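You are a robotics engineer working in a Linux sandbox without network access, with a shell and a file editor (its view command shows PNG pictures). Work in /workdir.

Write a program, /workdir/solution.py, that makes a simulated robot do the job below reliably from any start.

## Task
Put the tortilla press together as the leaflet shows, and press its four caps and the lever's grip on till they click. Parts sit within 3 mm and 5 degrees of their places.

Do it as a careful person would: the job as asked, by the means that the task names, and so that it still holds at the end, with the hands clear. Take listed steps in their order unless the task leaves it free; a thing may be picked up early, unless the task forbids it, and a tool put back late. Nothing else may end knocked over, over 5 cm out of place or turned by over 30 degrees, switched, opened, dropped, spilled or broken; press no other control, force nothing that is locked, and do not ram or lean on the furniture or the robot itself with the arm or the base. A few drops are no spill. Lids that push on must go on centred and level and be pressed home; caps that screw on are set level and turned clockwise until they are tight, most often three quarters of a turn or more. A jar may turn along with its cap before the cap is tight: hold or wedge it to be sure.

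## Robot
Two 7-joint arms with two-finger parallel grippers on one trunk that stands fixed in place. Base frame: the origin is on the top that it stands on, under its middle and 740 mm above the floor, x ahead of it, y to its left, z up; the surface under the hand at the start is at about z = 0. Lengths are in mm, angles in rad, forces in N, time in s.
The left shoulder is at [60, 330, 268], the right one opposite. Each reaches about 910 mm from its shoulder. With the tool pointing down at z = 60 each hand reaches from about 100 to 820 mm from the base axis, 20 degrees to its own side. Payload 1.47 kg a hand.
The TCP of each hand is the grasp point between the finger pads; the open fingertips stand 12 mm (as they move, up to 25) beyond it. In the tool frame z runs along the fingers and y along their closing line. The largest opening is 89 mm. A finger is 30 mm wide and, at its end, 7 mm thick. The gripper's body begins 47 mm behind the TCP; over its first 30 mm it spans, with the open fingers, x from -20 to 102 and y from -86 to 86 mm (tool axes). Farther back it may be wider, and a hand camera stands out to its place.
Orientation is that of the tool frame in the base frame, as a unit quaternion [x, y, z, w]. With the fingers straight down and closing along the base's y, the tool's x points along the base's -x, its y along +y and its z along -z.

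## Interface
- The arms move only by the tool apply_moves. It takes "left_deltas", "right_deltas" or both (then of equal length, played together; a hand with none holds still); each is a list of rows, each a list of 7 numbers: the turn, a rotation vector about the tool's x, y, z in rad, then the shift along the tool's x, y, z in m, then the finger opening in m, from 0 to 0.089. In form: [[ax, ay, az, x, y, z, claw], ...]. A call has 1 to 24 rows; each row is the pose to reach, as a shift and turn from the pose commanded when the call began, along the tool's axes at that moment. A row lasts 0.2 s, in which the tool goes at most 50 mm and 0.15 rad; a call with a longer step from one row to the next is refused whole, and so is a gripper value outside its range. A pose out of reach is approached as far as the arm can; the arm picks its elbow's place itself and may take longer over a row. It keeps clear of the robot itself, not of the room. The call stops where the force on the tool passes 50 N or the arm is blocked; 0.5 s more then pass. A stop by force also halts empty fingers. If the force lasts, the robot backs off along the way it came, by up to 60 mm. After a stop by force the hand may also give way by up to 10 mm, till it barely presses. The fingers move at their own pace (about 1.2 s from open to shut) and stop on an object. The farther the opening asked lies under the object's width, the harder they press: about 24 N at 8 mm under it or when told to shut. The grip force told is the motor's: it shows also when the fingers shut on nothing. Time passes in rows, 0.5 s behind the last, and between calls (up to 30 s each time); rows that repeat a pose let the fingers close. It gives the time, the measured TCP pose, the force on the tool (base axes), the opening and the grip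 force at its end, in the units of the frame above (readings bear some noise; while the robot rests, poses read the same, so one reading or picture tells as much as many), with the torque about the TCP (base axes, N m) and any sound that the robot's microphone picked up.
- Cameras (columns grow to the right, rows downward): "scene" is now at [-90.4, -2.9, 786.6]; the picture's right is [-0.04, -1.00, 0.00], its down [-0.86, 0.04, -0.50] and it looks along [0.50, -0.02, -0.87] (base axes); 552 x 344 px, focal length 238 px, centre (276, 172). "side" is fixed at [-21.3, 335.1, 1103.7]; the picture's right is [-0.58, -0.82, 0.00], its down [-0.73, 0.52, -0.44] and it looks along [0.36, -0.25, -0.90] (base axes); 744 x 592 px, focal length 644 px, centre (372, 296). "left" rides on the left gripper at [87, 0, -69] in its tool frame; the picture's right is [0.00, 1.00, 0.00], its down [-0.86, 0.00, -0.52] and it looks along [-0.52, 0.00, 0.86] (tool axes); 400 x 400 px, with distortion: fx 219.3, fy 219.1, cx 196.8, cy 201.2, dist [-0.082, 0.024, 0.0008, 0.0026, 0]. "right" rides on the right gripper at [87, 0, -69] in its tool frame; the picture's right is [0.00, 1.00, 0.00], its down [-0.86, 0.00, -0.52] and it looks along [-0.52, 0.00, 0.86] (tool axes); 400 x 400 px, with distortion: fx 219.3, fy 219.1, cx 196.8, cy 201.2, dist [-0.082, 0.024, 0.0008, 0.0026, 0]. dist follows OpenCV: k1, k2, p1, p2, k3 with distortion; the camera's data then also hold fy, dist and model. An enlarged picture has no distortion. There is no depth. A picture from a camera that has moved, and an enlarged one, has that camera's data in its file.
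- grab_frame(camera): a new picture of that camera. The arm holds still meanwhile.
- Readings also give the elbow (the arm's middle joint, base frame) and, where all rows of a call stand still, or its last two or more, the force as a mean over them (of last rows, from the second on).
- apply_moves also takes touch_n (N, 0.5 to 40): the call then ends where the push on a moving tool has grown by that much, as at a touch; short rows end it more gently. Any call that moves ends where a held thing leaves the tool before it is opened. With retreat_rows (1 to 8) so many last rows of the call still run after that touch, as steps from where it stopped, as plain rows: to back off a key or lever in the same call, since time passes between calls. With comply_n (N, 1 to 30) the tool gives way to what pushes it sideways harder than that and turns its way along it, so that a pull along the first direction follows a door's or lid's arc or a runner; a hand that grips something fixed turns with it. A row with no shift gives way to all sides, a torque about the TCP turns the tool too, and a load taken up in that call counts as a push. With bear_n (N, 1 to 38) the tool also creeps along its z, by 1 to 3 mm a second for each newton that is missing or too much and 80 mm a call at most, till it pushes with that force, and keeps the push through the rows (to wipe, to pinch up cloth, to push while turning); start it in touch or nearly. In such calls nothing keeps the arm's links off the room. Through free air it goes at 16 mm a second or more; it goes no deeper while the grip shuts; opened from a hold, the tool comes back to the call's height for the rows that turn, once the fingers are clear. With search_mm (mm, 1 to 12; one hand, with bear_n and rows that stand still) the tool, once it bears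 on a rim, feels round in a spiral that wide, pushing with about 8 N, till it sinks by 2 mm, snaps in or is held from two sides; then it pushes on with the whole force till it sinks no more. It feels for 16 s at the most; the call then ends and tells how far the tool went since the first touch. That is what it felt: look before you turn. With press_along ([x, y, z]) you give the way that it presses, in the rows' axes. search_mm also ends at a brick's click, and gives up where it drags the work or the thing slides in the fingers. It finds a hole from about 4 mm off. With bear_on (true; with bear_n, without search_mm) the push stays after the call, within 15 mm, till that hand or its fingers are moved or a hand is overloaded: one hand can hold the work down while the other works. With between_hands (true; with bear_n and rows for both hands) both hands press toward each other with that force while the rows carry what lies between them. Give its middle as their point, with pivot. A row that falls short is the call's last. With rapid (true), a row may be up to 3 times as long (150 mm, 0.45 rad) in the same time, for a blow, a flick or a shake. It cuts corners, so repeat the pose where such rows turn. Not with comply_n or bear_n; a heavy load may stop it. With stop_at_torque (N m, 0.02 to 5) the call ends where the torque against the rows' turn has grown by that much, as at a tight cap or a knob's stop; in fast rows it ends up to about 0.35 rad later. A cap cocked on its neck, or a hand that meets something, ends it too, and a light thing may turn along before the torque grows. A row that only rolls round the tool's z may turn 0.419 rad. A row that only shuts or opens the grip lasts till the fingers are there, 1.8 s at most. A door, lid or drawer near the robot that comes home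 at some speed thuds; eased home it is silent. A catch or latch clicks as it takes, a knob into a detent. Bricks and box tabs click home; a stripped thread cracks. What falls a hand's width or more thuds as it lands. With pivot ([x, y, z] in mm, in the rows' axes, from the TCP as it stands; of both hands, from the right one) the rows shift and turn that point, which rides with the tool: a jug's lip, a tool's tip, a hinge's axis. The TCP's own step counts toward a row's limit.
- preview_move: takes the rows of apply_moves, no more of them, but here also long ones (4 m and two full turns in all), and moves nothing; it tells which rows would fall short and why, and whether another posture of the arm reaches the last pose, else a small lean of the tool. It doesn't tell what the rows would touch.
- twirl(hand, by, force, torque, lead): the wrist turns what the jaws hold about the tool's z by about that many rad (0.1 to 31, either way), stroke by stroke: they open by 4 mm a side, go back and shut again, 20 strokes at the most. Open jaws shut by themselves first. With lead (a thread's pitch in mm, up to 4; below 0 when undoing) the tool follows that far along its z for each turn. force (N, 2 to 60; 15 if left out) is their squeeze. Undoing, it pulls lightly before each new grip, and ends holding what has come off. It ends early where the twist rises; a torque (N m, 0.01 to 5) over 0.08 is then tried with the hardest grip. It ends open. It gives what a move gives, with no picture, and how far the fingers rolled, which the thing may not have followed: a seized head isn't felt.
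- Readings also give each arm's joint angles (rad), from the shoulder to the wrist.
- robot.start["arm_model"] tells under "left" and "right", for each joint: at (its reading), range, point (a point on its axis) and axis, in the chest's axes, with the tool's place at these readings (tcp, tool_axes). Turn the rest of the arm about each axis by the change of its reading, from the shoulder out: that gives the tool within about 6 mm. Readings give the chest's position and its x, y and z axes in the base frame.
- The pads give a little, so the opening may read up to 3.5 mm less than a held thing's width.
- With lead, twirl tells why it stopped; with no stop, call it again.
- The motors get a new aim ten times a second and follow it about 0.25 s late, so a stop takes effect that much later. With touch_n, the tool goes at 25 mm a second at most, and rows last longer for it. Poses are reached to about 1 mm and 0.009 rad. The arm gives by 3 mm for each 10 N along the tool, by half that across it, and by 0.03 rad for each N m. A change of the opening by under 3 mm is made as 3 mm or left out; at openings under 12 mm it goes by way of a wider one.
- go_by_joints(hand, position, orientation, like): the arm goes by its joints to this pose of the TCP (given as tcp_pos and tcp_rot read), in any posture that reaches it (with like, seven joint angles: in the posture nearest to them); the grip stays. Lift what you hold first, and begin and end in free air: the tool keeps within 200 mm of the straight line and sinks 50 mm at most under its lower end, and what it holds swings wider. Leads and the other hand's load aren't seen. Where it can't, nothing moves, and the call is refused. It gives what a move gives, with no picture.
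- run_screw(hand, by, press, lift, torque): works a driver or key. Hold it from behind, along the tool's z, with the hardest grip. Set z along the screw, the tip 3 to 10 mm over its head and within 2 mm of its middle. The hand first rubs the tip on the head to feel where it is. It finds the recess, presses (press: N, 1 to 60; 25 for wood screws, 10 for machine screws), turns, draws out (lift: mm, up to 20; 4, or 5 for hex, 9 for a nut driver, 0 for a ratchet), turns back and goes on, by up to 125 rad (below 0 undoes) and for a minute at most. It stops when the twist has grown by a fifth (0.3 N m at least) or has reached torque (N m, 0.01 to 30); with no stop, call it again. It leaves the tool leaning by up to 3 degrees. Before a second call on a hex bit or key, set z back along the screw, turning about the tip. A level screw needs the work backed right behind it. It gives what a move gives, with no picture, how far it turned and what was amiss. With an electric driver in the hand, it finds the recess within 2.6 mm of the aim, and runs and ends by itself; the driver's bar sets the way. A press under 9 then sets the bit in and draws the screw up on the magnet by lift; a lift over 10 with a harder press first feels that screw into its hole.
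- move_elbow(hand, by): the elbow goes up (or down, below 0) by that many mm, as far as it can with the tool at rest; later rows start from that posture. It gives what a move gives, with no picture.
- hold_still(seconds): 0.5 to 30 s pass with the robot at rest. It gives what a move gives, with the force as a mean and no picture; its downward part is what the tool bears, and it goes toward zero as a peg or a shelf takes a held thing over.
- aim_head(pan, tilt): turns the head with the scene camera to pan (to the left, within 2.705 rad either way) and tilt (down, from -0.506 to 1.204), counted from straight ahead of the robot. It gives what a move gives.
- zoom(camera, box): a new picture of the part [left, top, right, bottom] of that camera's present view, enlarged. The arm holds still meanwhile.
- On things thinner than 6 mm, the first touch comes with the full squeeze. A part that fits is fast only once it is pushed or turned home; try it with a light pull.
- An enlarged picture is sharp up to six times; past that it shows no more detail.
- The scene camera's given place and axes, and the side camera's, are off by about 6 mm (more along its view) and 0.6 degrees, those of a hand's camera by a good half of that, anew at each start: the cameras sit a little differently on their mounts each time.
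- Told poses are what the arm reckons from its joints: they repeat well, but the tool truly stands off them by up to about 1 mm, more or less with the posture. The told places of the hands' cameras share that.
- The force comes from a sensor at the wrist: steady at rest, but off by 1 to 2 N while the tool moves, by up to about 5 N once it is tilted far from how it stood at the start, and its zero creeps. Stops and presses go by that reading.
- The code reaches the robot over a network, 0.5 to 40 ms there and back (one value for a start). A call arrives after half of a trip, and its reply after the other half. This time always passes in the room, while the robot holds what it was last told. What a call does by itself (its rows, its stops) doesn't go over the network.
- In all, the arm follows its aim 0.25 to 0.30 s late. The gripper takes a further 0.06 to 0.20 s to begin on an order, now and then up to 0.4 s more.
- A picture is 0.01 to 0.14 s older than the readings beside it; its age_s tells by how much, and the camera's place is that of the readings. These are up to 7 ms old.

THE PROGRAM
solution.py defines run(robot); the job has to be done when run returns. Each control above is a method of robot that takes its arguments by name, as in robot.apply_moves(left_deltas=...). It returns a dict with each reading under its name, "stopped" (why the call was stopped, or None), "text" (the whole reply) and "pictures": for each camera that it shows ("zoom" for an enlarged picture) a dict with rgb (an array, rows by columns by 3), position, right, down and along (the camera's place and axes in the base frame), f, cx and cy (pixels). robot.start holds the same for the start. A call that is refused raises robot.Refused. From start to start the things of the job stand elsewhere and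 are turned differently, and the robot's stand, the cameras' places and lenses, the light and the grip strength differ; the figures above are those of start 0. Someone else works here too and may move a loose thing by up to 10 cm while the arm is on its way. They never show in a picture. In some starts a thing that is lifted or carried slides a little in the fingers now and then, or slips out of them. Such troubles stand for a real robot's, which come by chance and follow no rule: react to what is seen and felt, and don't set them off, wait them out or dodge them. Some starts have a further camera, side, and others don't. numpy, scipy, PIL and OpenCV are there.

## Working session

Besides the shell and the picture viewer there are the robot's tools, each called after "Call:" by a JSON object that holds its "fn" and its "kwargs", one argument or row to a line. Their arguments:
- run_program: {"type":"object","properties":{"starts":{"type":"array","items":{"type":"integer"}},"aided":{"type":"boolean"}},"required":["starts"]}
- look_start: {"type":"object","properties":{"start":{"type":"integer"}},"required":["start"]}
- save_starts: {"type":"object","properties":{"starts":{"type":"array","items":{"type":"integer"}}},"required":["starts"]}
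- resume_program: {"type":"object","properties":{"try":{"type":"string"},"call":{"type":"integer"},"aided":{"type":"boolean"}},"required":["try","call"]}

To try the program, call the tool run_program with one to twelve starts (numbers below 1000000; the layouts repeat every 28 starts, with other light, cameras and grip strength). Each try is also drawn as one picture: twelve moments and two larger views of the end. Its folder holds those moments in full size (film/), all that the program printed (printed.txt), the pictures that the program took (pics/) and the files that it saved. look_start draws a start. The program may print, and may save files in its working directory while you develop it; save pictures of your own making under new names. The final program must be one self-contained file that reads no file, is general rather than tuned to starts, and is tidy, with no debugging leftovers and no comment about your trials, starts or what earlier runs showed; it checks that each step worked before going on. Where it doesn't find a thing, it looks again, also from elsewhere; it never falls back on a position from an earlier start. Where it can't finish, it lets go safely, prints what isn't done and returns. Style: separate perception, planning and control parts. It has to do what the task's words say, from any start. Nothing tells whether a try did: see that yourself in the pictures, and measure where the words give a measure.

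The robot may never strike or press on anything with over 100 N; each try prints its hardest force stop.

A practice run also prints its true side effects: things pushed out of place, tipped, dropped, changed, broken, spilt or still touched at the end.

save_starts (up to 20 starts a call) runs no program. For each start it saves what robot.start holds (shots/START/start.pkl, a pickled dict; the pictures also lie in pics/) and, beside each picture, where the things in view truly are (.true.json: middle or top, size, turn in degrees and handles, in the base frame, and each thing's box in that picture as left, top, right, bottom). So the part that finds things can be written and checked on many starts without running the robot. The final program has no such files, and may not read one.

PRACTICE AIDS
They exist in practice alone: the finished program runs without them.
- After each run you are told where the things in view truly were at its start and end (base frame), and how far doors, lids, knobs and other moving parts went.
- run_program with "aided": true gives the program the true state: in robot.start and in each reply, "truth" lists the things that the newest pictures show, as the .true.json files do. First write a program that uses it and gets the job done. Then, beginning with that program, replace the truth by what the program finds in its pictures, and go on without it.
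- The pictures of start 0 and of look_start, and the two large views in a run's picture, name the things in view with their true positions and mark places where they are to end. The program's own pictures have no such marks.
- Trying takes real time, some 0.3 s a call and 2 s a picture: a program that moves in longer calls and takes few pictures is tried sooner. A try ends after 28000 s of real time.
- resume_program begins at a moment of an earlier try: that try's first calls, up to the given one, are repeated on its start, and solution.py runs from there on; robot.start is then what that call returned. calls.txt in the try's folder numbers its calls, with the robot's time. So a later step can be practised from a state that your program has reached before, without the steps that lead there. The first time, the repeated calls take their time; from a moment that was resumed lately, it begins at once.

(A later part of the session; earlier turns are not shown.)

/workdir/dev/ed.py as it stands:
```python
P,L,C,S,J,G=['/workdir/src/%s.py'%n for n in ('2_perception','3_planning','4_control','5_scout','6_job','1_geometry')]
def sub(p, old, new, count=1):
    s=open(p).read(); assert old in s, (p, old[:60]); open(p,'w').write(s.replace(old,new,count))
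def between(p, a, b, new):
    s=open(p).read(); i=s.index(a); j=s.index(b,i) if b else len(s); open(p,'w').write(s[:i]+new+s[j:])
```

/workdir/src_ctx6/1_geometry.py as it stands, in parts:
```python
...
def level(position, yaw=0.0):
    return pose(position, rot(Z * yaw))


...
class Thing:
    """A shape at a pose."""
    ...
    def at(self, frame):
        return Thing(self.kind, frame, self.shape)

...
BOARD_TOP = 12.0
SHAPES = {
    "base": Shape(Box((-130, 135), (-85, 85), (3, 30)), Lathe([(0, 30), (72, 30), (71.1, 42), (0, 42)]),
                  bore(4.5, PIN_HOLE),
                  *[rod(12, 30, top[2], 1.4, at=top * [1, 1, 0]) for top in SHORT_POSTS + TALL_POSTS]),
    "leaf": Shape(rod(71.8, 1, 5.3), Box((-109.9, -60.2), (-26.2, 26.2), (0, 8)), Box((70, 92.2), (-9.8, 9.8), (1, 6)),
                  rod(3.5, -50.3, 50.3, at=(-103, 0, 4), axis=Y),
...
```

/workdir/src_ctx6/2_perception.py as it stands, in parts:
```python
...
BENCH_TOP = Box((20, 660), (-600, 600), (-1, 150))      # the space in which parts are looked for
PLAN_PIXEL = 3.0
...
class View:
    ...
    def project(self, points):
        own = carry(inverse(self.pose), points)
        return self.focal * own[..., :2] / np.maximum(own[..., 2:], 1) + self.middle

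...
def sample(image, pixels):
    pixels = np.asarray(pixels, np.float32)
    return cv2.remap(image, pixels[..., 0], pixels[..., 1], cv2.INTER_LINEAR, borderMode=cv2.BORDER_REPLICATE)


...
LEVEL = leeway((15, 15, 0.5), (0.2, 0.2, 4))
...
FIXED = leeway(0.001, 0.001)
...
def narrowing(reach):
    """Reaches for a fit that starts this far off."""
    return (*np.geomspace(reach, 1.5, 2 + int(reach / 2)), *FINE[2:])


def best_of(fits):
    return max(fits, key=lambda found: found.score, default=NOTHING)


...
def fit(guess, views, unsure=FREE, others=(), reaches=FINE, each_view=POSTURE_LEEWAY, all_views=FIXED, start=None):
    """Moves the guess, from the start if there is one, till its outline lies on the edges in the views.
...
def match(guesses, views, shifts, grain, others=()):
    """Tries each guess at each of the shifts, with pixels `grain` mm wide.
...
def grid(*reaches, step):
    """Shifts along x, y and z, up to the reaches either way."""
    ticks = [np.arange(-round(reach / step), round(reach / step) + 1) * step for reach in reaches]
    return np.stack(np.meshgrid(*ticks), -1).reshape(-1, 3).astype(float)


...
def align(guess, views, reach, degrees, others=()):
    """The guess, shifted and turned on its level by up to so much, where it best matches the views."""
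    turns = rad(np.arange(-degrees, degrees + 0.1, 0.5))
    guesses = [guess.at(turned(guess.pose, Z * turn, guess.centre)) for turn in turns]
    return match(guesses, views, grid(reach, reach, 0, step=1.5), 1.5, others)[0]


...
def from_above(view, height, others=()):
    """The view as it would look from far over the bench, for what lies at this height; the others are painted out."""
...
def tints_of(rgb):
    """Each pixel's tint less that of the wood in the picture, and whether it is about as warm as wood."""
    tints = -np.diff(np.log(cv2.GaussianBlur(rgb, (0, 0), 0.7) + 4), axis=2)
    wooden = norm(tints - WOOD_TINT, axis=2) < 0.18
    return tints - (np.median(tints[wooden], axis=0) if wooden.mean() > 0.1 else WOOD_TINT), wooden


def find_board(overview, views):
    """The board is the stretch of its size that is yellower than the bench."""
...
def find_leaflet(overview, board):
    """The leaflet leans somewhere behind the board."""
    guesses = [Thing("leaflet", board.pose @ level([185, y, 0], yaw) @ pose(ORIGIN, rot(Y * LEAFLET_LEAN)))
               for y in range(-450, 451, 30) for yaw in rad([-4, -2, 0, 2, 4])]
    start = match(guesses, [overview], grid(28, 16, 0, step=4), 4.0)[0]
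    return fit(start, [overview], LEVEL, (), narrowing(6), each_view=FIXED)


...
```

```bash
cd /workdir && python - <<'E'
exec(open('dev/ed.py').read())
between(P,'def find_board(','def find_leaflet(','''def find_board(overview, views):
    """The board lies on the bench: where a stretch of its size is yellower than that, or where its edges match."""
    plan = from_above(overview, BOARD_TOP)
    tints, wooden = tints_of(plan.rgb)
    yellower = wooden * np.clip((tints[..., 1] - tints[..., 0] - 0.04) / 0.04, -1, 1)
    size, middle = (SHAPES["board"].high - SHAPES["board"].low)[:2], plan.eye * [1, 1, 0]
    shifts = grid(*((BENCH_TOP.high - BENCH_TOP.low)[:2] - size) / 2, 0, step=4)
    colour = sample(cv2.blur(yellower, (size / PLAN_PIXEL).astype(int).tolist()), plan.project(middle + shifts[None]))
    guess = Thing("board", level(middle))
    starts = [guess.at(level(middle + shifts[colour.argmax()])), *match([guess], [plan], shifts, 4.0)]
    return best_of(fit(align(start, views, 15, 6), views, LEVEL, (), narrowing(4), each_view=FIXED) for start in starts)


''')
E
sed -n 175,534p src/3_planning.py
```

```text
        gaps = [(thing.distance(balls, 100) - radii).min() for thing in self.things + self.robot]
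        gaps += [(balls[:, 2] - radii).min(), ((balls @ self.walls[:, :3].T - self.walls[:, 3]).min(1) - radii).min()]
        apart = (norm(balls[:, None] - self.centres, axis=2) - radii[:, None] - self.radii).min()
        return crowding(gaps, 8, 35) + crowding(apart, 20, 60)

    def of_hand(self, tool, balls, opening, spare=0.0, held=None, floor=0.0):
        movers = [(Thing("hand", tool), 5, 20), (fingers(tool, opening), 1, 4)]
        cost = 0.0
        for mover, least, ample in movers + ([(held.at(tool @ held.pose), 1, 4)] if held else []):
            near, far = self.gaps(mover, balls, floor)
            cost += crowding(near - spare, least, ample) + crowding(far, 10, 35)
            if cost == np.inf:
                break
        return cost

    def in_reach(self, tool):
        joints = self.model.solve(tool)
        return joints is not None and self.of_links(self.model.balls(joints)) < np.inf

    def of_posture(self, tool, opening, spare=0.0, held=None):
        """The cost of standing at the tool's pose."""
        joints = self.model.solve(tool)
        if joints is None:
            return np.inf
        balls = self.model.balls(joints)
        cost = awkwardness(joints) + self.of_links(balls)
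        return cost + self.of_hand(tool, balls, opening, spare, held) if cost < np.inf else cost

    def of_approach(self, tool, opening):
        """The cost of working at the tool's pose, and of coming and going."""
        cost = 0.0
        for distance in (0, 20, 55, 110):
            cost = max(cost, self.of_posture(shifted(tool, distance * outward(tool)), opening))
            if cost == np.inf:
                break
        return cost

    def lets_shut(self, tool, width):
        return all(gap_between(fingers(tool, width), thing) > 1 for thing in self.things)

    def allows_sweep(self, start, end, opening, spare, held):
        """Whether the arm may go straight from one set of joints to the other."""
        for joints in np.linspace(start, end, 2 + int(np.abs(end - start) @ [14, 14, 8, 10, 6, 6, 4])):
            balls, tool = self.model.balls(joints), self.model.forward(joints)[0]
            if self.of_links(balls) + self.of_hand(tool, balls, opening, spare, held, TRAVEL_FLOOR) == np.inf:
                return False
        return True

    def way_up(self, tool, height, opening, held):
        """A pose at this height that the tool can rise to in a straight line, or None."""
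        rise = height - tool[2, 3]
        if rise < 1:
            return tool
        inward = unit(([360, 0, 0] - tool[:3, 3]) * [1, 1, 0] + 1e-6)
        for way in (outward(tool), Z, Z + 0.4 * inward, Z + inward):
            if all(self.of_posture(shifted(tool, distance / way[2] * way), opening, held=held) < np.inf
                   for distance in np.linspace(rise, 0, 1 + int(rise / 40), endpoint=False)):
                return shifted(tool, rise / way[2] * way)
        return None


def outward(tool):
    """The way that the hand leaves a part by: halfway between up and back, in the plane of the pads."""
    way = Z - tool[:3, 2]
    return unit(way - (way @ tool[:3, 1]) * tool[:3, 1])


def plan_route(clearance, arm, goal):
    """Where to rise to, the pose over the goal, and the joints to swing through from one to the other; or None.
    Where there is no room to swing straight there, the wrist turns at a hub in the open."""
    way_up = functools.cache(lambda end, height: clearance.way_up((arm.aim, goal)[end], height, arm.opening, arm.held))
    for hub, spare, height in itertools.product((None, *HUBS), (10, 3), (0, 140, 165, 190, 220, 270, 340)):
        start, end = way_up(0, height), way_up(1, height)
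        if start is None or end is None:
            continue
        stops = [arm.joints if start is arm.aim else arm.model.solve(start), arm.model.solve(end)]
        if hub:
            stops[1:1] = 2 * [arm.model.solve(pose(hub * side_signs(arm.side), pointing_down(np.pi)))]
        if any(joints is None for joints in stops):
            continue
        if hub:
            stops[1:3] = np.r_[stops[1][:6], stops[0][6]], np.r_[stops[2][:6], stops[3][6]]
        if all(clearance.allows_sweep(*leg, arm.opening, spare, arm.held) for leg in itertools.pairwise(stops)):
            return start, end, stops[1:]
    return None


def side_signs(side):
    """What the left arm's places are multiplied by for this arm."""
    return np.array([1, 1 if side == "left" else -1, 1])


def standing(arm, tool, opening):
    """The arm as it would stand, empty-handed, at this pose."""
    return types.SimpleNamespace(side=arm.side, model=arm.model, tool=tool, aim=tool, joints=arm.model.solve(tool),
                                 opening=opening, held=None)


def parked(arm):
    """The arm high over its own side, out of the head's view and the other arm's way."""
    signs = side_signs(arm.side)
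    return standing(arm, pose([300, 330, 520] * signs, pointing_down(-signs[1] * np.pi / 2)), WIDE_OPEN)


Viewpoint = collections.namedtuple("Viewpoint", "cost tool ray")


def plan_viewpoints(clearance, thing, elevations):
    """Tool poses from which the hand's camera sees the thing, the best first."""
    options, distance, screens = [], 185 + 0.9 * thing.shape.radius, [*clearance.things, MAST, *SHOULDERS]
    for azimuth, elevation, farther in itertools.product(circle(12), rad(elevations), (0, 80)):
        ray = heading(azimuth) * np.cos(elevation) - Z * np.sin(elevation)
        eye, turn = thing.centre - (distance + farther) * ray, pointing_down(azimuth, elevation - rad(69))
        tool = pose(eye - turn @ CAMERA_PLACE, turn)
        cost = clearance.of_posture(tool, WIDE_OPEN, 12)
        if cost < np.inf:
            points = thing.surface[::5]
            hidden = np.any([other.hides(eye, points, -1) for other in screens], axis=0).mean()
            options.append(Viewpoint(cost + 12 * hidden + farther / 60 + abs(elevation - rad(64)), tool, ray))
    return sorted(options, key=lambda option: option.cost)


def next_viewpoint(options, rays, tool, wanted=None):
    """The best viewpoint that differs from the rays taken so far, lies near the tool, and looks as wanted."""
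    def cost(option):
        alike = sum(8 * max(0.0, 0.6 - angle(option.ray, ray)) for ray in rays)
        unwanted = 0 if wanted is None else 6 * angle(option.ray, wanted)
        return option.cost + alike + unwanted + 0.3 * norm(rotvec(option.tool[:3, :3] @ tool[:3, :3].T))
    return min(options, key=cost)


def held_width(held):
    """How far apart the pads are on a part that has this pose in the tool's frame."""
    return held.shape.high[2] if held.kind in ROUND and abs(held.axis[1]) > 0.7 else PADS[held.kind][0]


class Grasps:
    """The ways to hold one kind of part, as tool poses in the part's frame: closing along its y, or on its ends.
    Those of one turn are parallel; those of one family differ only in depth."""

    def __init__(self, kind, by_ends=False):
        self.width, place, low, high = PADS[kind]
        middle, reach = np.array([place, 0, (low + high) / 2]), (high - low) / 2
        pitches = circle(24) if kind in ROUND else rad(np.arange(-75, 76, 15) if kind == "block" else [-15, 0, 15])
        turns = [pointing_down(yaw, pitch) for yaw in circle(1 if kind in ROUND and not by_ends else 2) for pitch in pitches]
        if by_ends:
            self.width, middle, reach = SHAPES[kind].high[2], SHAPES[kind].centre, 4
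            turns = [rot(X * np.pi / 2) @ turn for turn in turns]
        tip, rows = fingertip(self.width), []
        self.middles = [pose(middle - tip * turn[:, 2], turn) for turn in turns]
        for family, (turn, aside) in enumerate(itertools.product(range(len(turns)), range(-12, 13, 3))):
            line = spread(-reach, reach, 0.5)[:, None] * (Z if by_ends else turns[turn][2])
            for depth in np.arange(-6, 14, 0.5):
                tool = self.middles[turn] @ pose([aside, 0, depth])
                borne = 0.5 * ((np.abs(line[:, 0] - aside) < 13.5) & (line[:, 2] < depth - 1.5)).sum()
                fouls = kind == "leaf" and fingers(tool, self.width).surface[:, 2].min() < low + 1.5
                if 4.5 + 2 * by_ends <= borne <= 18 and not fouls:
                    rows.append((tool, turn, family, 0.4 * max(0, 9 - borne) - 0.03 * borne + abs(aside) / 5 + by_ends))
        self.tools, self.turns, self.families, self.costs = (np.array(column) for column in zip(*rows))
        solids = [*SHAPES["hand"].solids, *finger_shape(int(self.width)).solids]
        corners = np.array([corner for solid in solids for corner in itertools.product(*zip(solid.low, solid.high))])
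        self.corners = np.array([carry(tool, corners) for tool in self.tools], np.float32)

    def rate(self, frame, floor, most_lean):
        """Each grasp's cost for leaning when the part has this pose; endless if the hand dips under the floor."""
        lowest = (self.corners @ frame[2, :3]).min(1) + frame[2, 3]
        lean = np.arccos(np.clip(-self.tools[:, :3, 2] @ frame[2, :3], -1, 1))
        return np.where((lowest > floor + 1.8) & (lean < most_lean), lean + 3 * lean ** 2, np.inf)


@functools.cache
def grasps_of(kind):
    return [Grasps(kind, by_ends) for by_ends in (False, True)[:1 + (kind in ROUND)]]


def same_looking(part):
    """The poses at which the part would lie just as it does."""
    if part.kind in ROUND:
        lean = np.arctan2(part.axis[1], part.axis[0]) if abs(part.axis[2]) < 0.995 else 0.0
        frame = pose(part.pose[:3, 3], rot(swing(Z, part.axis)) @ rot(Z * lean))
        return [frame @ level(ORIGIN, turn) for turn in circle(16)]
    return [part.pose @ pose(ORIGIN, rot(X * turn)) for turn in circle(4 if part.kind == "block" else 1)]


# Poses to leave a part at, alike but for their yaw; the height that the hand stays over; how far it may lean.
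Goal = collections.namedtuple("Goal", "poses floor lean cost", defaults=[MOST_LEAN, 0.0])
Transfer = collections.namedtuple("Transfer", "cost side pick place opening part")


class Access:
    """What it costs one arm to work at a part that has one pose, grasp by grasp; worked out when asked for."""

    def __init__(self, clearance, grasps, frame, barred):
        self.clearance, self.grasps, self.frame, self.barred = clearance, grasps, frame, barred
        self.in_reach = functools.cache(lambda turn: clearance.in_reach(frame @ grasps.middles[turn]))
        self.cost = functools.cache(self.work_out)

    def tool(self, grasp):
        return self.frame @ self.grasps.tools[grasp]

    def work_out(self, grasp, spare):
        if not self.in_reach(self.grasps.turns[grasp]) or is_barred(self.barred, self.clearance.side, self.tool(grasp)):
            return np.inf
        cost = self.clearance.of_approach(self.tool(grasp), self.grasps.width + spare)
        return cost if cost == np.inf or self.clearance.lets_shut(self.tool(grasp), self.grasps.width) else np.inf


def plan_transfer(clearances, part, goals, barred):
    """The best way to take the part to one of the goals with one of the arms, or None."""
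    options = []
    for grasps, clearance in itertools.product(grasps_of(part.kind), clearances):
        picks = [Access(clearance, grasps, frame, barred) for frame in same_looking(part)]
        at_picks = [grasps.costs + grasps.rate(pick.frame, part.surface[:, 2].min(), MOST_LEAN) for pick in picks]
        for goal in goals:
            places = [Access(clearance, grasps, frame, barred) for frame in goal.poses]
            at_goal = grasps.rate(goal.poses[0], goal.floor, goal.lean)
            for pick, at_pick in zip(picks, at_picks):
                costs = at_pick + 1.5 * at_goal + goal.cost
                order = np.argsort(costs)[:np.isfinite(costs).sum()]
                options += [(costs[grasp], grasp, pick, places)
                            for grasp in order[np.unique(grasps.families[order], return_index=True)[1]]]
    best = Transfer(np.inf, *[None] * 5)
    for cost, grasp, pick, places in sorted(options, key=lambda option: option[0]):
        if cost > best.cost - 1.5:
            break
        if cost + pick.cost(grasp, NARROW) < best.cost:
            at_pick, spare = min((pick.cost(grasp, AMPLE), AMPLE), (pick.cost(grasp, NARROW) + 1, NARROW))
            place = min(places, key=lambda access: access.cost(grasp, RELEASE))
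            cost += at_pick + place.cost(grasp, RELEASE)
            if cost < best.cost:
                best = Transfer(cost, pick.clearance.side, pick.tool(grasp), place.tool(grasp),
                                pick.grasps.width + spare, part.at(pick.frame))
    return best if best.side else None


def plan_placing(clearance, held, frames, barred):
    """The best of the poses to leave a held part at, as the tool's pose there; or None."""
    tools = [frame @ inverse(held.pose) for frame in frames]
    leans = [angle(tool[:3, 2], -Z) for tool in tools]
    options = [(clearance.of_approach(tool, held_width(held) + RELEASE) + 3 * lean ** 2, tool)
               for tool, lean in zip(tools, leans) if lean < MOST_LEAN and not is_barred(barred, clearance.side, tool)]
    cost, tool = min(options, key=lambda option: option[0], default=(np.inf, None))
    return tool if cost < np.inf else None


def is_barred(barred, side, tool):
    """Whether the arm has failed at a pose like this one before."""
    return any(side == other and norm(twist_between(failed, tool, ORIGIN) / [20, 20, 20, 0.3, 0.3, 0.3]) < 1
               for other, failed in barred)


def pressing_pose(spot, turn):
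    """The tool's pose, turned this way in the spot's frame, at which the lowest of the shut fingertips is on it."""
    lowest = -np.sign(turn[2].round(6)) * [15, 7, fingertip(0)]
    return spot @ pose(-turn @ lowest, turn)


def plan_presses(bench, arms, spots, barred, lean):
    """For each of one or two spots (frames, z up) an arm and its pose; the first hand leans by so much, any way."""
    def cost(arm, tool, other):
        if is_barred(barred, arm.side, tool):
            return np.inf
        return Clearance(bench, arm, other).of_approach(shifted(tool, 5 * Z), 0)

    def ways(spot, arm, other):
        leans = [rot(heading(way) * lean) for way in circle(4)] if lean and spot is spots[0] else [np.eye(3)]
        tools = [pressing_pose(spot, pointing_down(yaw) @ turn) for yaw in circle(12) for turn in leans]
        trips = [norm(twist_between(arm.tool, tool, ORIGIN) / [300, 300, 300, 3, 3, 3]) for tool in tools]
        return [(cost(arm, tool, parked(other)) + trip, (arm, tool)) for tool, trip in zip(tools, trips)]

    options = [tuple(zip(*choice)) for order in (arms, arms[::-1])
               for choice in itertools.product(*map(ways, spots, order, order[::-1]))]
    least, best = np.inf, None
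    for costs, presses in sorted(options, key=lambda option: sum(option[0])):
        total = sum(costs)
        if total > least - 0.5 or total == np.inf:
            break
        for (first, first_tool), (second, tool) in itertools.pairwise(presses):
            other = standing(first, first_tool, 0)
            total += cost(second, tool, other)
            if total < least and not plan_route(Clearance(bench, second, other), parked(second), shifted(tool, 40 * Z)):
                total = np.inf
        if total < least:
            least, best = total, presses
    return best


def free_spots(bench, clearances, part, count=7):
    """Flat places in easy reach, with nothing about them, to put the part down on; the best first."""
    own = grid(220, 440, 0, step=20)
    inside = -Box((-160, 160), (-300, 300), (-500, 500)).distance(own)
    points = carry(bench.board.pose, own) * [1, 1, 0] + np.outer(inside > 0, BOARD_TOP * Z)
    others = [thing for thing in bench.things(part) if thing is not bench.board]
    room = np.min([thing.distance(points + 5 * Z, 150) for thing in others], axis=0) - part.shape.radius
    easy = np.min([thing.distance(points + 5 * Z, 300) for thing in SHOULDERS + [MAST]], axis=0)
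    usable = ((np.abs(inside) > 0.6 * part.shape.radius + 8) & (room > 8) & (easy > 90) & (points[:, 0] < 500)
              & ((inside < 0) | (own[:, 1] < 150)))
    costs = (norm(points - part.centre, axis=1) / 20 + np.abs(points[:, 1]) / 12
             - np.minimum(room, 50) - np.minimum(easy, 170) / 2)
    spots = []
    for point in points[usable][np.argsort(costs[usable])]:
        tools = [pose(point + 35 * Z, pointing_down(yaw)) for yaw in circle(4)]
        if len(spots) < count and all(norm(point - spot) > 70 for spot in spots) and any(
                clearance.of_approach(tool, 45) < 2 for clearance in clearances for tool in tools):
            spots.append(point)
    return spots


def resting_goal(part, tilt, spot, cost=0.0):
    """The part tilted by so many degrees and standing on the spot, at any yaw."""
    turn = rot(Y * rad(tilt))
    offset = turn @ part.shape.centre * [1, 1, 0] + Z * (part.shape.surface @ turn[2]).min()
    return Goal([level(spot, yaw) @ pose(-offset, turn) for yaw in circle(8)], spot[2], cost=cost)


def resting_goals(bench, clearances, part):
    """Groups of goals at which to leave the part on the bench, from the most wanted to the least."""
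    spots = free_spots(bench, clearances, part)
    for tilts in RESTING.get(part.kind, [[0]]):
        yield [resting_goal(part, tilt, spot, 0.4 * rank) for tilt in tilts for rank, spot in enumerate(spots)]


def plan_move(bench, clearances, part, barred):
    """A transfer that leaves the part on a free spot: upright, or else so that it can be stood up next."""
    better = []
    for goals in resting_goals(bench, clearances, part):
        while goals:
            transfer = plan_transfer(clearances, part, goals, barred)
            if not transfer:
                break
            left = part.at(transfer.place @ inverse(transfer.pick) @ transfer.part.pose)
            if abs(left.axis[2]) > 0.1 or plan_transfer(clearances, left, better, barred):
                return transfer
            goals = [goal._replace(poses=[frame for frame in goal.poses if sum(misfit(left, frame)[::2]) > 0.1])
                     for goal in goals]
            goals = [goal for goal in goals if goal.poses]
        better += goals
    return None


def lined_up(tool, held, seat):
    """The tool pose, nearest to the given one, that puts the held part on the seat."""
    now = tool @ held.pose
    if held.kind in ROUND:
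        options = [pose(seat[:3, 3], rot(swing(now[:3, 2], seat[:3, 2])) @ now[:3, :3])]
    else:
        options = [seat, seat @ level(ORIGIN, np.pi)]
    return min(options, key=lambda frame: angle(frame[:3, 0], now[:3, 0])) @ inverse(held.pose)


def misfit(part, seat):
    """How far the part lies aside of the seat and over it, and by what angle it is turned from it."""
    own = part.at(inverse(seat) @ part.pose)
    shift = own.centre - part.shape.centre
    if part.kind in ROUND:
        turn = angle(own.axis, Z)
    else:
        flips = [level(ORIGIN, yaw) for yaw in circle(2 if part.kind == "block" else 1)]
        turn = min(norm(rotvec((frame @ flip)[:3, :3])) for frame in same_looking(own) for flip in flips)
    return norm(shift[:2]), shift[2], turn
```

```bash
cd /workdir && cat src/4_control.py; cat dev/build.py
```

```text
# ======================================================================================
# Control: the robot's calls, and getting about with them
# ======================================================================================

CAMERA_LEAN = rad(31.16)
HAND_FOCAL, HAND_MIDDLE, HAND_PIXELS, HAND_BARREL = 219.3, np.array([196.8, 201.2]), 400, -0.075
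GIVE = 0.3      # mm that the arm gives along the tool for each newton


class Setback(Exception):
    """Something did not go as planned; the step may be tried again."""


class Link:
    """Calls the robot, keeps its latest readings, and counts the clicks and pops that it hears."""

    def __init__(self, robot):
        self.robot, self.readings, self.clicks, self.pops = robot, dict(robot.start), 0, 0

    def __call__(self, control, **arguments):
        try:
            reply = getattr(self.robot, control)(**arguments)
        except self.robot.Refused as refusal:
            raise Setback(f"{control} was refused: {refusal}") from refusal
        self.readings.update(reply)
        heard = str(reply.get("heard"))
        self.clicks += "snap" in heard or "click" in heard
        self.pops += "pop" in heard
        return reply


class Head:
    """The camera on the robot's head."""

    def __init__(self, link):
        self.link, self.correction, self.calibrated = link, np.zeros(6), False

    def look(self):
        """A picture of the whole bench, and enlarged ones that together cover it."""
        self.link("aim_head", pan=0.0, tilt=1.1)
        whole = View(self.link("grab_frame", camera="scene")["pictures"]["scene"])
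        tiles = []
        for x, y in itertools.product((190, 450), (-330, 0, 330)):
            pixels = whole.project(Box((x - 160, x + 160), (y - 195, y + 195), (0, 50)).surface(400))
            box = np.clip([pixels.min(0), pixels.max(0)], 0, whole.size).astype(int).ravel()
            tiles.append(View(self.link("zoom", camera="scene", box=box.tolist())["pictures"]["zoom"]))
        return whole.moved(self.correction), [tile.moved(self.correction) for tile in tiles]


class Arm:
    """One arm with its gripper and camera."""

    def __init__(self, link, side):
        self.link, self.side, self.model = link, side, Kinematics(link.readings, side)
        self.aim, self.claw = self.tool, WIDE_OPEN      # the pose and the opening last asked for
        self.held = None                                # the part between the fingers, in the tool's frame
        self.trail = []                                 # the poses that it has set out from since it was parked
        self.mount = pose(CAMERA_PLACE, rot(-Y * CAMERA_LEAN) @ rot(Z * np.pi / 2))

    def reading(self, name):
        return np.array(self.link.readings[f"{self.side}_{name}"], float)

    @property
    def tool(self):
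        return pose(self.reading("tcp_pos"), Rotation.from_quat(self.reading("tcp_rot")).as_matrix())

    @property
    def joints(self):
        return self.reading("joint angles")

    @property
    def opening(self):
        return float(np.clip(self.reading("grip_width"), 0, WIDE_OPEN))

    def holds(self):
        return self.held is not None and -4.5 < self.opening - held_width(self.held) < 2.5

    def is_at(self, target, mm, turn):
        return norm(twist_between(self.tool, target, ORIGIN) / np.repeat([mm, turn], 3)) < 1

    def rows(self, target, step, rests=0):
        change = inverse(self.aim) @ target
        turn, shift = rotvec(change[:3, :3]), change[:3, 3]
        count = int(np.clip(np.ceil(max(norm(shift) / step, norm(turn) / 0.12)), 1, 24 - rests))
        shares = np.minimum(np.arange(1, count + rests + 1) / count, 1)
        return {f"{self.side}_deltas": [[*map(float, np.r_[share * turn, share * shift / 1000]), self.claw / 1000]
                                        for share in shares]}

    def reaches(self, target):
        """Whether the arm can go straight to the target from here."""
        return "fall short" not in self.link("preview_move", **self.rows(target, 30))["text"]

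    def move(self, target, step=30, rests=0, loaded=False, **options):
        """Goes straight to the target, by at most `step` mm a row; tells why it was stopped, if it was."""
        stopped = self.link("apply_moves", **self.rows(target, step, rests), **options).get("stopped")
        if stopped:
            way, gone = (end[:3, 3] - self.aim[:3, 3] for end in (target, self.tool))
            target = between(self.aim, target, gone @ way / max(way @ way, 1e-6))
        self.aim = target if (loaded and not stopped) or self.is_at(target, 2.0, 0.025) else self.tool
        return stopped

    def glide(self, target, step=30, **options):
        """Goes straight through free air."""
        for _ in range(2):
            stopped = self.move(target, step, **options)
            if stopped:
                break
            if self.is_at(target, 4, 0.05):
                return
        raise Setback(f"the {self.side} arm did not get through ({stopped or 'out of reach'})")

    def settle(self, target):
        """Goes carefully to a target close by, and corrects the pose once if it is off."""
        self.glide(target, 5, rests=1, touch_n=8)
        error = target[:3, 3] - self.tool[:3, 3]
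        if norm(error[:2]) > 0.8:
            self.move(shifted(self.aim, 0.8 * error), rests=1)

    def feel_along(self, shift, step=2, force=5):
        """Goes on by the shift till it touches something; tells whether it did."""
        return bool(self.move(shifted(self.aim, shift), step, touch_n=force))

    def bear(self, direction, most, zero):
        """Presses ever harder till something clicks or the force is reached, giving way to the sides."""
        clicks = self.link.clicks
        for _ in range(16):
            force = self.reading("force") - zero
            push = -force @ direction
            note("bear", force, self.tool[2, 3])
            if self.link.clicks > clicks or push > most - 1.5:
                break
            deeper = GIVE * np.clip(most - push, 3, 6) * direction
            if self.move(shifted(self.aim, deeper + 0.4 * GIVE * (force + push * direction)), rests=2, loaded=True):
                break

    def sweep(self, joints, target=None, splits=2):
        """Goes by the joints to this posture, in halves if the robot will not go all the way at once."""
        target = self.model.forward(joints)[0] if target is None else target
        quaternion = Rotation.from_matrix(target[:3, :3]).as_quat()
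        try:
            reply = self.link("go_by_joints", hand=self.side, position=target[:3, 3].tolist(),
                              orientation=quaternion.tolist(), like=joints.tolist())
        except Setback:
            if not splits:
                raise
            self.sweep((self.joints + joints) / 2, None, splits - 1)
            self.sweep(joints, target, splits - 1)
            return
        self.aim = target if self.is_at(target, 2.0, 0.025) else self.tool
        if reply.get("stopped"):
            raise Setback(f"the {self.side} arm was stopped on its way ({reply['stopped']})")

    def grip(self, opening):
        opening = float(np.clip(opening, 0, WIDE_OPEN))
        if opening != self.claw:
            self.claw = opening
            self.move(self.aim)

    def look(self, points):
        """An enlarged picture of the points from where the hand is."""
        self.link("hold_still", seconds=0.5)
        tool = self.tool
        own = carry(inverse(tool @ self.mount), points)
        flat = own[:, :2] / np.maximum(own[:, 2:], 20)
        pixels = HAND_MIDDLE + HAND_FOCAL * flat * (1 + HAND_BARREL * np.minimum((flat ** 2).sum(1, keepdims=True), 1))
        low, high = np.clip([pixels.min(0), pixels.max(0)], 0, HAND_PIXELS)
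        half = int(np.clip((high - low).max() / 2, 34, HAND_PIXELS / 2 - 1))
        middle = np.clip((low + high) / 2, half, HAND_PIXELS - half).astype(int)
        reply = self.link("zoom", camera=self.side, box=np.r_[middle - half, middle + half].tolist())
        return View(reply["pictures"]["zoom"], tool @ self.mount, [fingers(tool, self.opening)])


class Pilot:
    """Takes the arms about the bench, one at a time, while the other is parked."""

    def __init__(self, link, bench):
        self.bench, self.arms = bench, {side: Arm(link, side) for side in SIDES}

    def other(self, arm):
        return self.arms[SIDES[arm.side == SIDES[0]]]

    def clearance(self, arm, without=None):
        return Clearance(self.bench, arm, parked(self.other(arm)), without)

    def route(self, arm, goal):
        return plan_route(Clearance(self.bench, arm, self.other(arm)), arm, goal)

    def park(self, *arms):
        """Parks the given arms, or both. Out of a tight corner an arm first goes back the way it came."""
        for arm in arms or sorted(self.arms.values(), key=lambda arm: self.route(arm, parked(arm).tool) is None):
            home = parked(arm).tool
            if not arm.is_at(home, 20, 0.2):
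                while not (route := self.route(arm, home)) and arm.trail:
                    earlier = arm.trail.pop()
                    if way_back := self.route(arm, earlier):
                        self.follow(arm, way_back, earlier)
                self.follow(arm, route, home)
            arm.trail.clear()

    def travel(self, arm, goal, past=False):
        """Takes the arm to the goal: past the other one as that stands, or once that is parked."""
        if not past:
            self.park(self.other(arm))
        route = self.route(arm, goal)
        if route:
            arm.trail.append(arm.aim)
        self.follow(arm, route, goal)

    @staticmethod
    def follow(arm, route, goal):
        if route is None:
            raise Setback(f"there is no free way for the {arm.side} arm")
        start, end, stops = route
        if start is not arm.aim:
            arm.glide(start, 20)
        for joints in stops[:-1]:
            arm.sweep(joints)
        arm.sweep(stops[-1], end)
        if end is not goal:
            if not arm.reaches(goal):
                raise Setback(f"the {arm.side} arm cannot get down to the place")
            arm.glide(goal, touch_n=10)
import glob,sys
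src='\n\n\n'.join(open(f).read().strip('\n') for f in sorted(glob.glob('/workdir/src/[0-9]*.py')))+'\n'
a=sys.argv[1:]
if a and a[0]=='final':
    import re,ast
    tree=ast.parse(src); drop=set()
    for n in ast.walk(tree):
        if isinstance(n,ast.Expr) and isinstance(n.value,ast.Call) and getattr(n.value.func,'id','')=='note': drop|=set(range(n.lineno,n.end_lineno+1))
        if isinstance(n,ast.FunctionDef) and n.name=='note': drop|=set(range(n.lineno,n.end_lineno+3))
    src=''.join(l for i,l in enumerate(src.splitlines(True),1) if i not in drop)
else:
    src+='\nAIDED_SURVEY=%s; VERBOSE=%s; SAVE=%s\n'%('aided' in a,'verbose' in a,'nosave' not in a)+open('/workdir/dev/common.py').read()+open('/workdir/dev/hooks.py').read()
    for f in a:
        if f.endswith('.py'): src+='\n'+open(f).read()
compile(src,'solution.py','exec')
open('/workdir/solution.py','w').write(src); print(len(src.splitlines()),'lines')
```

```bash
cd /workdir && cat dev/lg.sh; for r in 029_start108 029_start109 029_start110; do echo "== $r"; grep -n "SETBACK" runs/$r/log.txt | cut -c1-160; tail -3 runs/$r/printed.txt | cut -c1-300; ls runs/$r | grep -v -E "^(fit|v[0-9]|h[0-9]|state)"; done
```

```text
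#!/bin/bash
# lg.sh RUN T0 T1 [width]
awk -v a=$2 -v b=$3 '{t=substr($1,2)+0} /^t[0-9]/ && t>=a && t<=b' /workdir/runs/$1/log.txt | grep -vE " (bear|furniture|head|anchor) " | sed -E 's/ +/ /g; s/\[ /[/g; s/ yaw [-0-9.]+ tilt 0\.[0-9]@[-0-9]+/ up/; s/stopped//g' | cut -c1-${4:-150}
== 029_start108
69:t317 c216 v39 SETBACK the cap has moved
148:t615 c426 v66 SETBACK the left arm was stopped on its way (stopped (left hand): the held thing left the tool; the commanded pose is 
t317 c216 v39 cap has moved
t615 c426 v66 left arm was  on its way ( (left hand): held thing left tool; commanded pose is 
The press is put together.
calls.txt
film
film.png
log.txt
pics
printed.txt
replies.txt
solution.py
== 029_start109
54:t301 c201 v37 SETBACK the fingers did not get hold of the cap
88:t419 c286 v46 SETBACK the left arm did not get through (stopped in row 4 (left hand): the held thing left the tool; the commanded po
t301 c201 v37 fingers did not get hold of cap
t419 c286 v46 left arm did not get through ( in row 4 (left hand): held thing left tool; commanded p
The press is put together.
calls.txt
film
film.png
log.txt
pics
printed.txt
replies.txt
solution.py
== 029_start110
40:t216 c142 v29 SETBACK the left arm was stopped on its way (stopped (left hand): the held thing left the tool; the commanded pose is 
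68:t316 c214 v40 SETBACK the left arm did not get through (stopped in row 4 (left hand): the held thing left the tool; the commanded po
102:t425 c291 v49 SETBACK the left arm was stopped on its way (stopped (left hand): the held thing left the tool; the commanded pose is 
208:t801 c550 v82 SETBACK the right arm was stopped on its way (stopped (right hand): the held thing left the tool; the commanded pose i
213:t827 c574 v86 SETBACK the grip is not to be seen where it seemed to be
t801 c550 v82 right arm was  on its way ( (right hand): held thing left tool; commanded pose i
t827 c574 v86 grip is not to be seen where it seemed to be
The press is put together.
calls.txt
film
film.png
log.txt
pics
printed.txt
replies.txt
solution.py
```

```bash
cd /workdir && bash dev/lg.sh 029_start108 0 260 170 | tail -32; echo; bash dev/lg.sh 029_start109 270 330 170
```

```text
t110 c69 v16 spot [cap c[163.2 92.6 7.1] yaw -0.1 tilt 3.9@-125 sh 0.82 sc 71]
t110 c69 v16 spot [cap c[135.1 1.2 7. ] yaw -0.1 tilt 4.7@-139 sh 0.77 sc 62]
t110 c69 v16 spot [cap c[278.4 -44.5 19.9] yaw -0.0 tilt 1.5@26 sh 0.70 sc 52]
t110 c69 v16 spot [pin c[210.8 -224.7 26.5] yaw 0.0 tilt 3.0@131 sh 0.67 sc 36]
t110 c69 v16 spot [block c[493.5 -365.4 11.2] yaw 63.0 tilt 5.6@150 sh 0.73 sc 122]
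t110 c69 v16 spot [grip c[391.3 -373.5 18. ] yaw 41.8 tilt 81.5@144 sh 0.57 sc 29]
t123 c75 v18 examine [grip c[392.4 -373.1 18.8] up sh 0.82 sc 138]
t137 c82 v20 examine [pin c[211. -224.4 25.4] up sh 0.88 sc 131]
t137 c82 v20 plan pin c[211. -224.4 25.4] up cost 2.8 left pick [211.1 -224.3 56.9] lean 0 place [548.6 -73.6 78.1] lean 1 open 32 True
t148 c90 v21 before pick [pin c[210.4 -223.5 25.4] up sh 0.92 sc 72] [-0.6 0.8 0. ]
t154 c93 v21 picked 15.90 [0.3 -0.2 -0.1][-0.1 -0.1 0.1]
t162 c101 v22 hold [pin c[547.7 -73.7 64.2] yaw 87.0 tilt 1.6@-46 sh 0.61 sc 18] [0.4 0.1 2.4][0.1 -1.2 0. ]
t167 c103 v22 lowered True 0.74 [1.7 -0.4 0.9]
t170 c106 v22 STEP thickness pin
t178 c114 v24 examine [pin c[547. -73. 38.9] yaw 0.2 tilt 1.7@9 sh 0.88 sc 114]
t178 c114 v24 check [base c[465.2 -69. 60.8] yaw -3.0 tilt 1.2@3 sh 0.76 sc 242] 0.35 -0.16 0.52 True [-0.2 0.3 -0.2]
t178 c114 v24 STEP leaf
t186 c120 v26 examine [leaf c[382.8 217.2 30.7] yaw -0.0 tilt 1.2@-48 sh 0.51 sc 380]
t186 c120 v26 plan leaf c[382.8 217.2 30.7] yaw -0.0 tilt 1.2@-48 cost -0.0 left pick [378.9 216.8 54. ] lean 1 place [451. -68.7 87. ] lean 1 open 48 True
t194 c127 v27 before pick [leaf c[383.7 217.1 30.8] up sh 0.56 sc 246] [0.9 -0.1 0.2]
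t200 c130 v27 picked 32.10 [-0.3 0.2 -0.1][0. -0.2 0.1]
t208 c138 v28 hold [leaf c[455. -69.1 100.9] yaw -3.8 tilt 1.5@39 sh 0.51 sc 134] [0.1 0.4 -1.1][-0.9 0.2 0.5]
t213 c140 v28 lowered True 0.51 [0.3 -0.2 -2.2]
t216 c142 v28 STEP leaf
t223 c149 v30 examine [leaf c[453.8 -69.5 63.4] yaw -2.9 tilt 1.4@-5 sh 0.49 sc 300]
t223 c149 v30 check [base c[465.8 -69.4 61.1] yaw -3.0 tilt 1.2@2 sh 0.42 sc 55] 0.97 -0.25 0.27 True [-0.7 -0.7 -0.3]
t223 c149 v30 STEP cap 1 on the short posts
t233 c155 v32 examine [cap c[279. -44.4 19. ] up sh 0.96 sc 134]
t233 c155 v32 plan cap c[279. -44.4 19. ] up cost 0.7 left pick [282.3 -44.3 38.8] lean 1 place [366. -22.8 96.7] lean 1 open 47 True
t248 c163 v33 before pick [cap c[278.7 -43.3 19. ] up sh 0.90 sc 61] [-0.3 1.1 0. ]
t253 c166 v33 picked 30.90 [0.2 -0.1 1.2][-0. 0.2 -0.1]
t260 c174 v34 hold [cap c[362.6 -24.3 99.5] up sh 0.81 sc 43] [0.2 0.2 -1.1][0. -1.5 0. ]

t272 c181 v34 examine [leaf c[373. -8.4 65.2] up sh 0.59 sc 624]
t272 c181 v34 check [base c[372.4 -19.8 62.8] up sh 0.55 sc 464] 0.75 0.11 0.54 True [-0.1 0.7 0.1]
t272 c181 v34 STEP cap 1 on the short posts
t284 c190 v36 examine [cap c[153.2 101.8 7.6] up sh 0.97 sc 187]
t284 c190 v36 plan cap c[153.2 101.8 7.6] up cost -0.1 left pick [153.3 101.7 27. ] lean 0 place [412.5 85.3 95.6] lean 0 open 47 True
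t296 c198 v37 before pick [cap c[153.2 101.2 7.6] up sh 0.97 sc 94] [-0. -0.6 -0. ]
t301 c201 v37 picked 21.20 [0.2 -0.8 0.4][0. 0.1 -0.1]
t301 c201 v37 SETBACK the fingers did not get hold of the cap
t301 c201 v37 STEP cap 1 on the short posts
t311 c213 v37 follow base [base c[372.1 -20.1 62.5] up sh 0.57 sc 735] [0. 0. 0.]
t311 c213 v37 large [lever c[368.5 -219.7 36. ] up sh 0.46 sc 163]
t311 c213 v37 spot [cap c[225.5 -374.2 6.9] yaw 0.0 tilt 1.3@1 sh 0.69 sc 50]
t311 c213 v37 spot [cap c[156.3 -241.1 6.9] yaw -0.0 tilt 1.3@-146 sh 0.82 sc 70]
t311 c213 v37 spot [cap c[92.8 149.1 6.9] yaw -0.0 tilt 1.0@-102 sh 0.79 sc 65]
t311 c213 v37 spot [cap c[131.8 8.6 6.9] yaw 0.1 tilt 6.9@-74 sh 0.66 sc 43]
t311 c213 v37 spot [block c[485. -371. 10.5] yaw 37.7 tilt 4.0@145 sh 0.81 sc 148]
t311 c213 v37 spot [grip c[397.3 -367.2 17.9] yaw 0.1 tilt 5.6@153 sh 0.74 sc 56]
```

View /workdir/runs/029_start108/film.png

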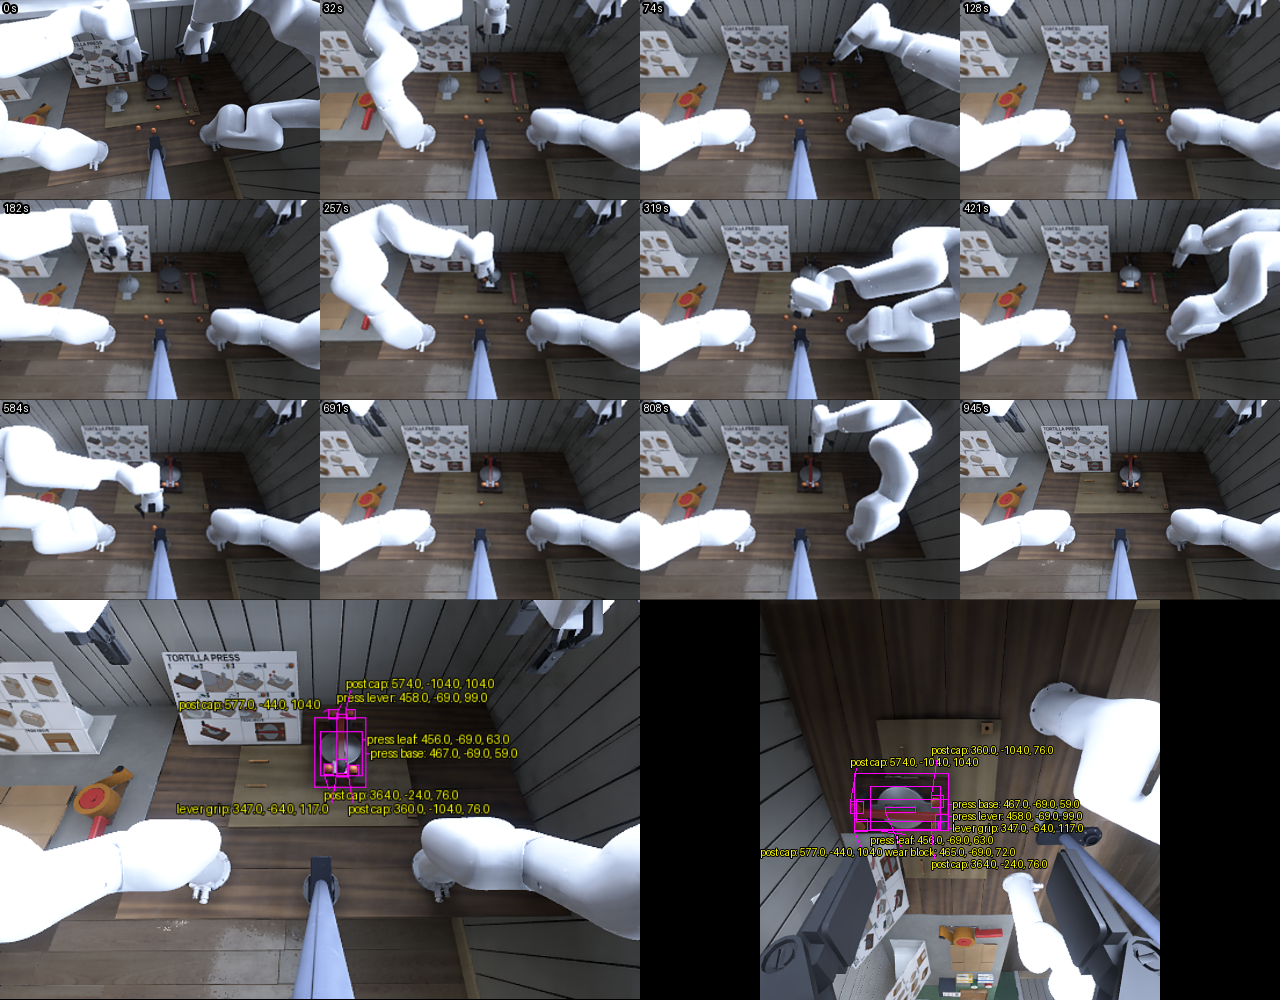

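```bash
cd /workdir && for r in runs/02[2-9]_*; do [ -f $r/log.txt ] && awk -v r=$(basename $r) '/ plan /{k=$5} /SETBACK/ && (/left the tool/||/slipped/){printf "%s ",k; n++} END{if(n)print " <- " r}' $r/log.txt; done; echo; grep -h " hold " runs/02[2-9]_*/log.txt | grep -E "lever|leaf" | sed -E 's/ +/ /g' | awk '{print $5, $(NF-6),$(NF-5),$(NF-4),$(NF-3),$(NF-2),$(NF-1),$NF}' | sort | cut -c1-100 | head -70
```

```text
grip  <- 022_start65
grip  <- 022_start68
block cap cap cap cap cap cap cap  <- 022_start75
pin cap  <- 023_start75
pin leaf block grip  <- 023_start94
pin lever cap cap  <- 023_start95
pin leaf cap  <- 029_start100
grip  <- 029_start101
block  <- 029_start105
cap  <- 029_start108
cap  <- 029_start109
leaf cap cap grip  <- 029_start110

[leaf 0.1 -0. 0. ][ 0. -0.2 -0.1]
[leaf 134] [ 0.1 0.4 -1.1][-0.9 0.2 0.5]
[leaf 174] [-0.6 -0.5 -0.2][ 0.7 -0.1 -0.1]
[leaf 204] [ 0.1 -0.4 -0.2][-0.4 -0.2 -0.2]
[leaf 238] [ 0. -0.3 -0.4][-0.2 -0. -0.1]
[leaf 244] [ 0.6 0. -0.4][-0.7 0. 0.3]
[leaf 246] [-0.1 -0.1 -0.1][ 0.3 -0.3 0.4]
[leaf 255] [-0.3 -0.5 3.7][ 0.1 0.3 -0.5]
[leaf 258] [-0.4 -0. -0.3][ 0.2 -0.1 0.1]
[leaf 262] [-0. 0. -0.9][ 0.8 -0. 0.2]
[leaf 281] [ 0. -0. -0.3][-0.2 -0.1 0.2]
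[leaf 287] [-0. -0. -0.5][-0.5 0. -0. ]
[leaf 293] [-0. -0.2 -0.4][ 0.2 -0.1 0.2]
[leaf 310] [-0.2 -0.1 -0.4][-0.4 -0.1 0. ]
[leaf 348] [-0.3 -0.1 -0.7][ 0.6 -0.1 0.2]
[leaf [ 0.1 0.3 -0.6][ 0.4 -0.1 0.1]
[leaf [ 0.3 0. -0.3][-0.3 0. 0. ]
[leaf [ 0.7 -0.1 5.2][-0.1 0.4 -0. ]
[leaf [-0.7 -0.2 -0.3][ 0.6 -0.1 -0. ]
[leaf sc 203] [-0.1 -0.4 -0.5][-0.3 0. -0.2]
[leaf sc 251] [-0.4 -0.2 -0.1][-0.8 0.1 0.3]
[leaf sc 267] [-0. -0.1 -0.8][-0.7 0.2 -0.1]
[leaf sc 277] [-0.1 -0. -0.4][-0.4 -0.1 -0.1]
[lever 0. -0.1 -0.9][ 0. 0.2 -0. ]
[lever 137] [ 0.2 0.6 -1.3][-0. 0.7 0.2]
[lever 147] [-0.4 -0.1 -0.9][ 0. -0. -0.1]
[lever 148] [-0.2 -0.2 -1. ][0. 0.5 0.1]
[lever 153] [-0.4 0.3 -1.2][-0. 0.2 0. ]
[lever 154] [-0.6 0.1 -1.3][ 0. -0. 0.1]
[lever 160] [-0.3 -0.3 -1.3][0. 0.5 0. ]
[lever 162] [-0.4 -0.4 -1.3][0. 0.1 0. ]
[lever 175] [-0. -0.6 -1.1][ 0. 0. -0.1]
[lever 197] [-0.2 0.1 -0.5][0. 0.1 0. ]
[lever 200] [-0.5 -0.2 4.3][-0. -0.9 0. ]
[lever 201] [ 0.1 0. -1.2][0. 0.3 0.3]
[lever [ 0. 0.1 -0.3][ 0. -0. 0.2]
[lever [ 0.2 0.2 -1. ][-0. 0.2 -0.1]
[lever [-0.3 -0.5 -1. ][ 0. 0.2 -0.1]
[lever sc 121] [-0.6 -0.2 -1.1][-0. -0. -0.4]
[lever sc 158] [-0.4 0.1 -0.4][-0. 0.6 -0.1]
[lever sc 167] [-0. -0.1 5.2][0. 1.2 0.2]
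[lever sc 179] [-0.2 0.4 -0.4][-0. 0.8 -0.1]
[lever sc 196] [-0.1 0.4 -1.6][0. 0.2 0.2]
[lever sc 204] [-0.2 -0. -0.9][0. 0.1 0.2]
[lever sc 205] [-0.6 0.1 2.9][-0. -0.1 0.1]
[lever sc 226] [-0.3 0.1 -0.9][-0. -0. 0.2]
```

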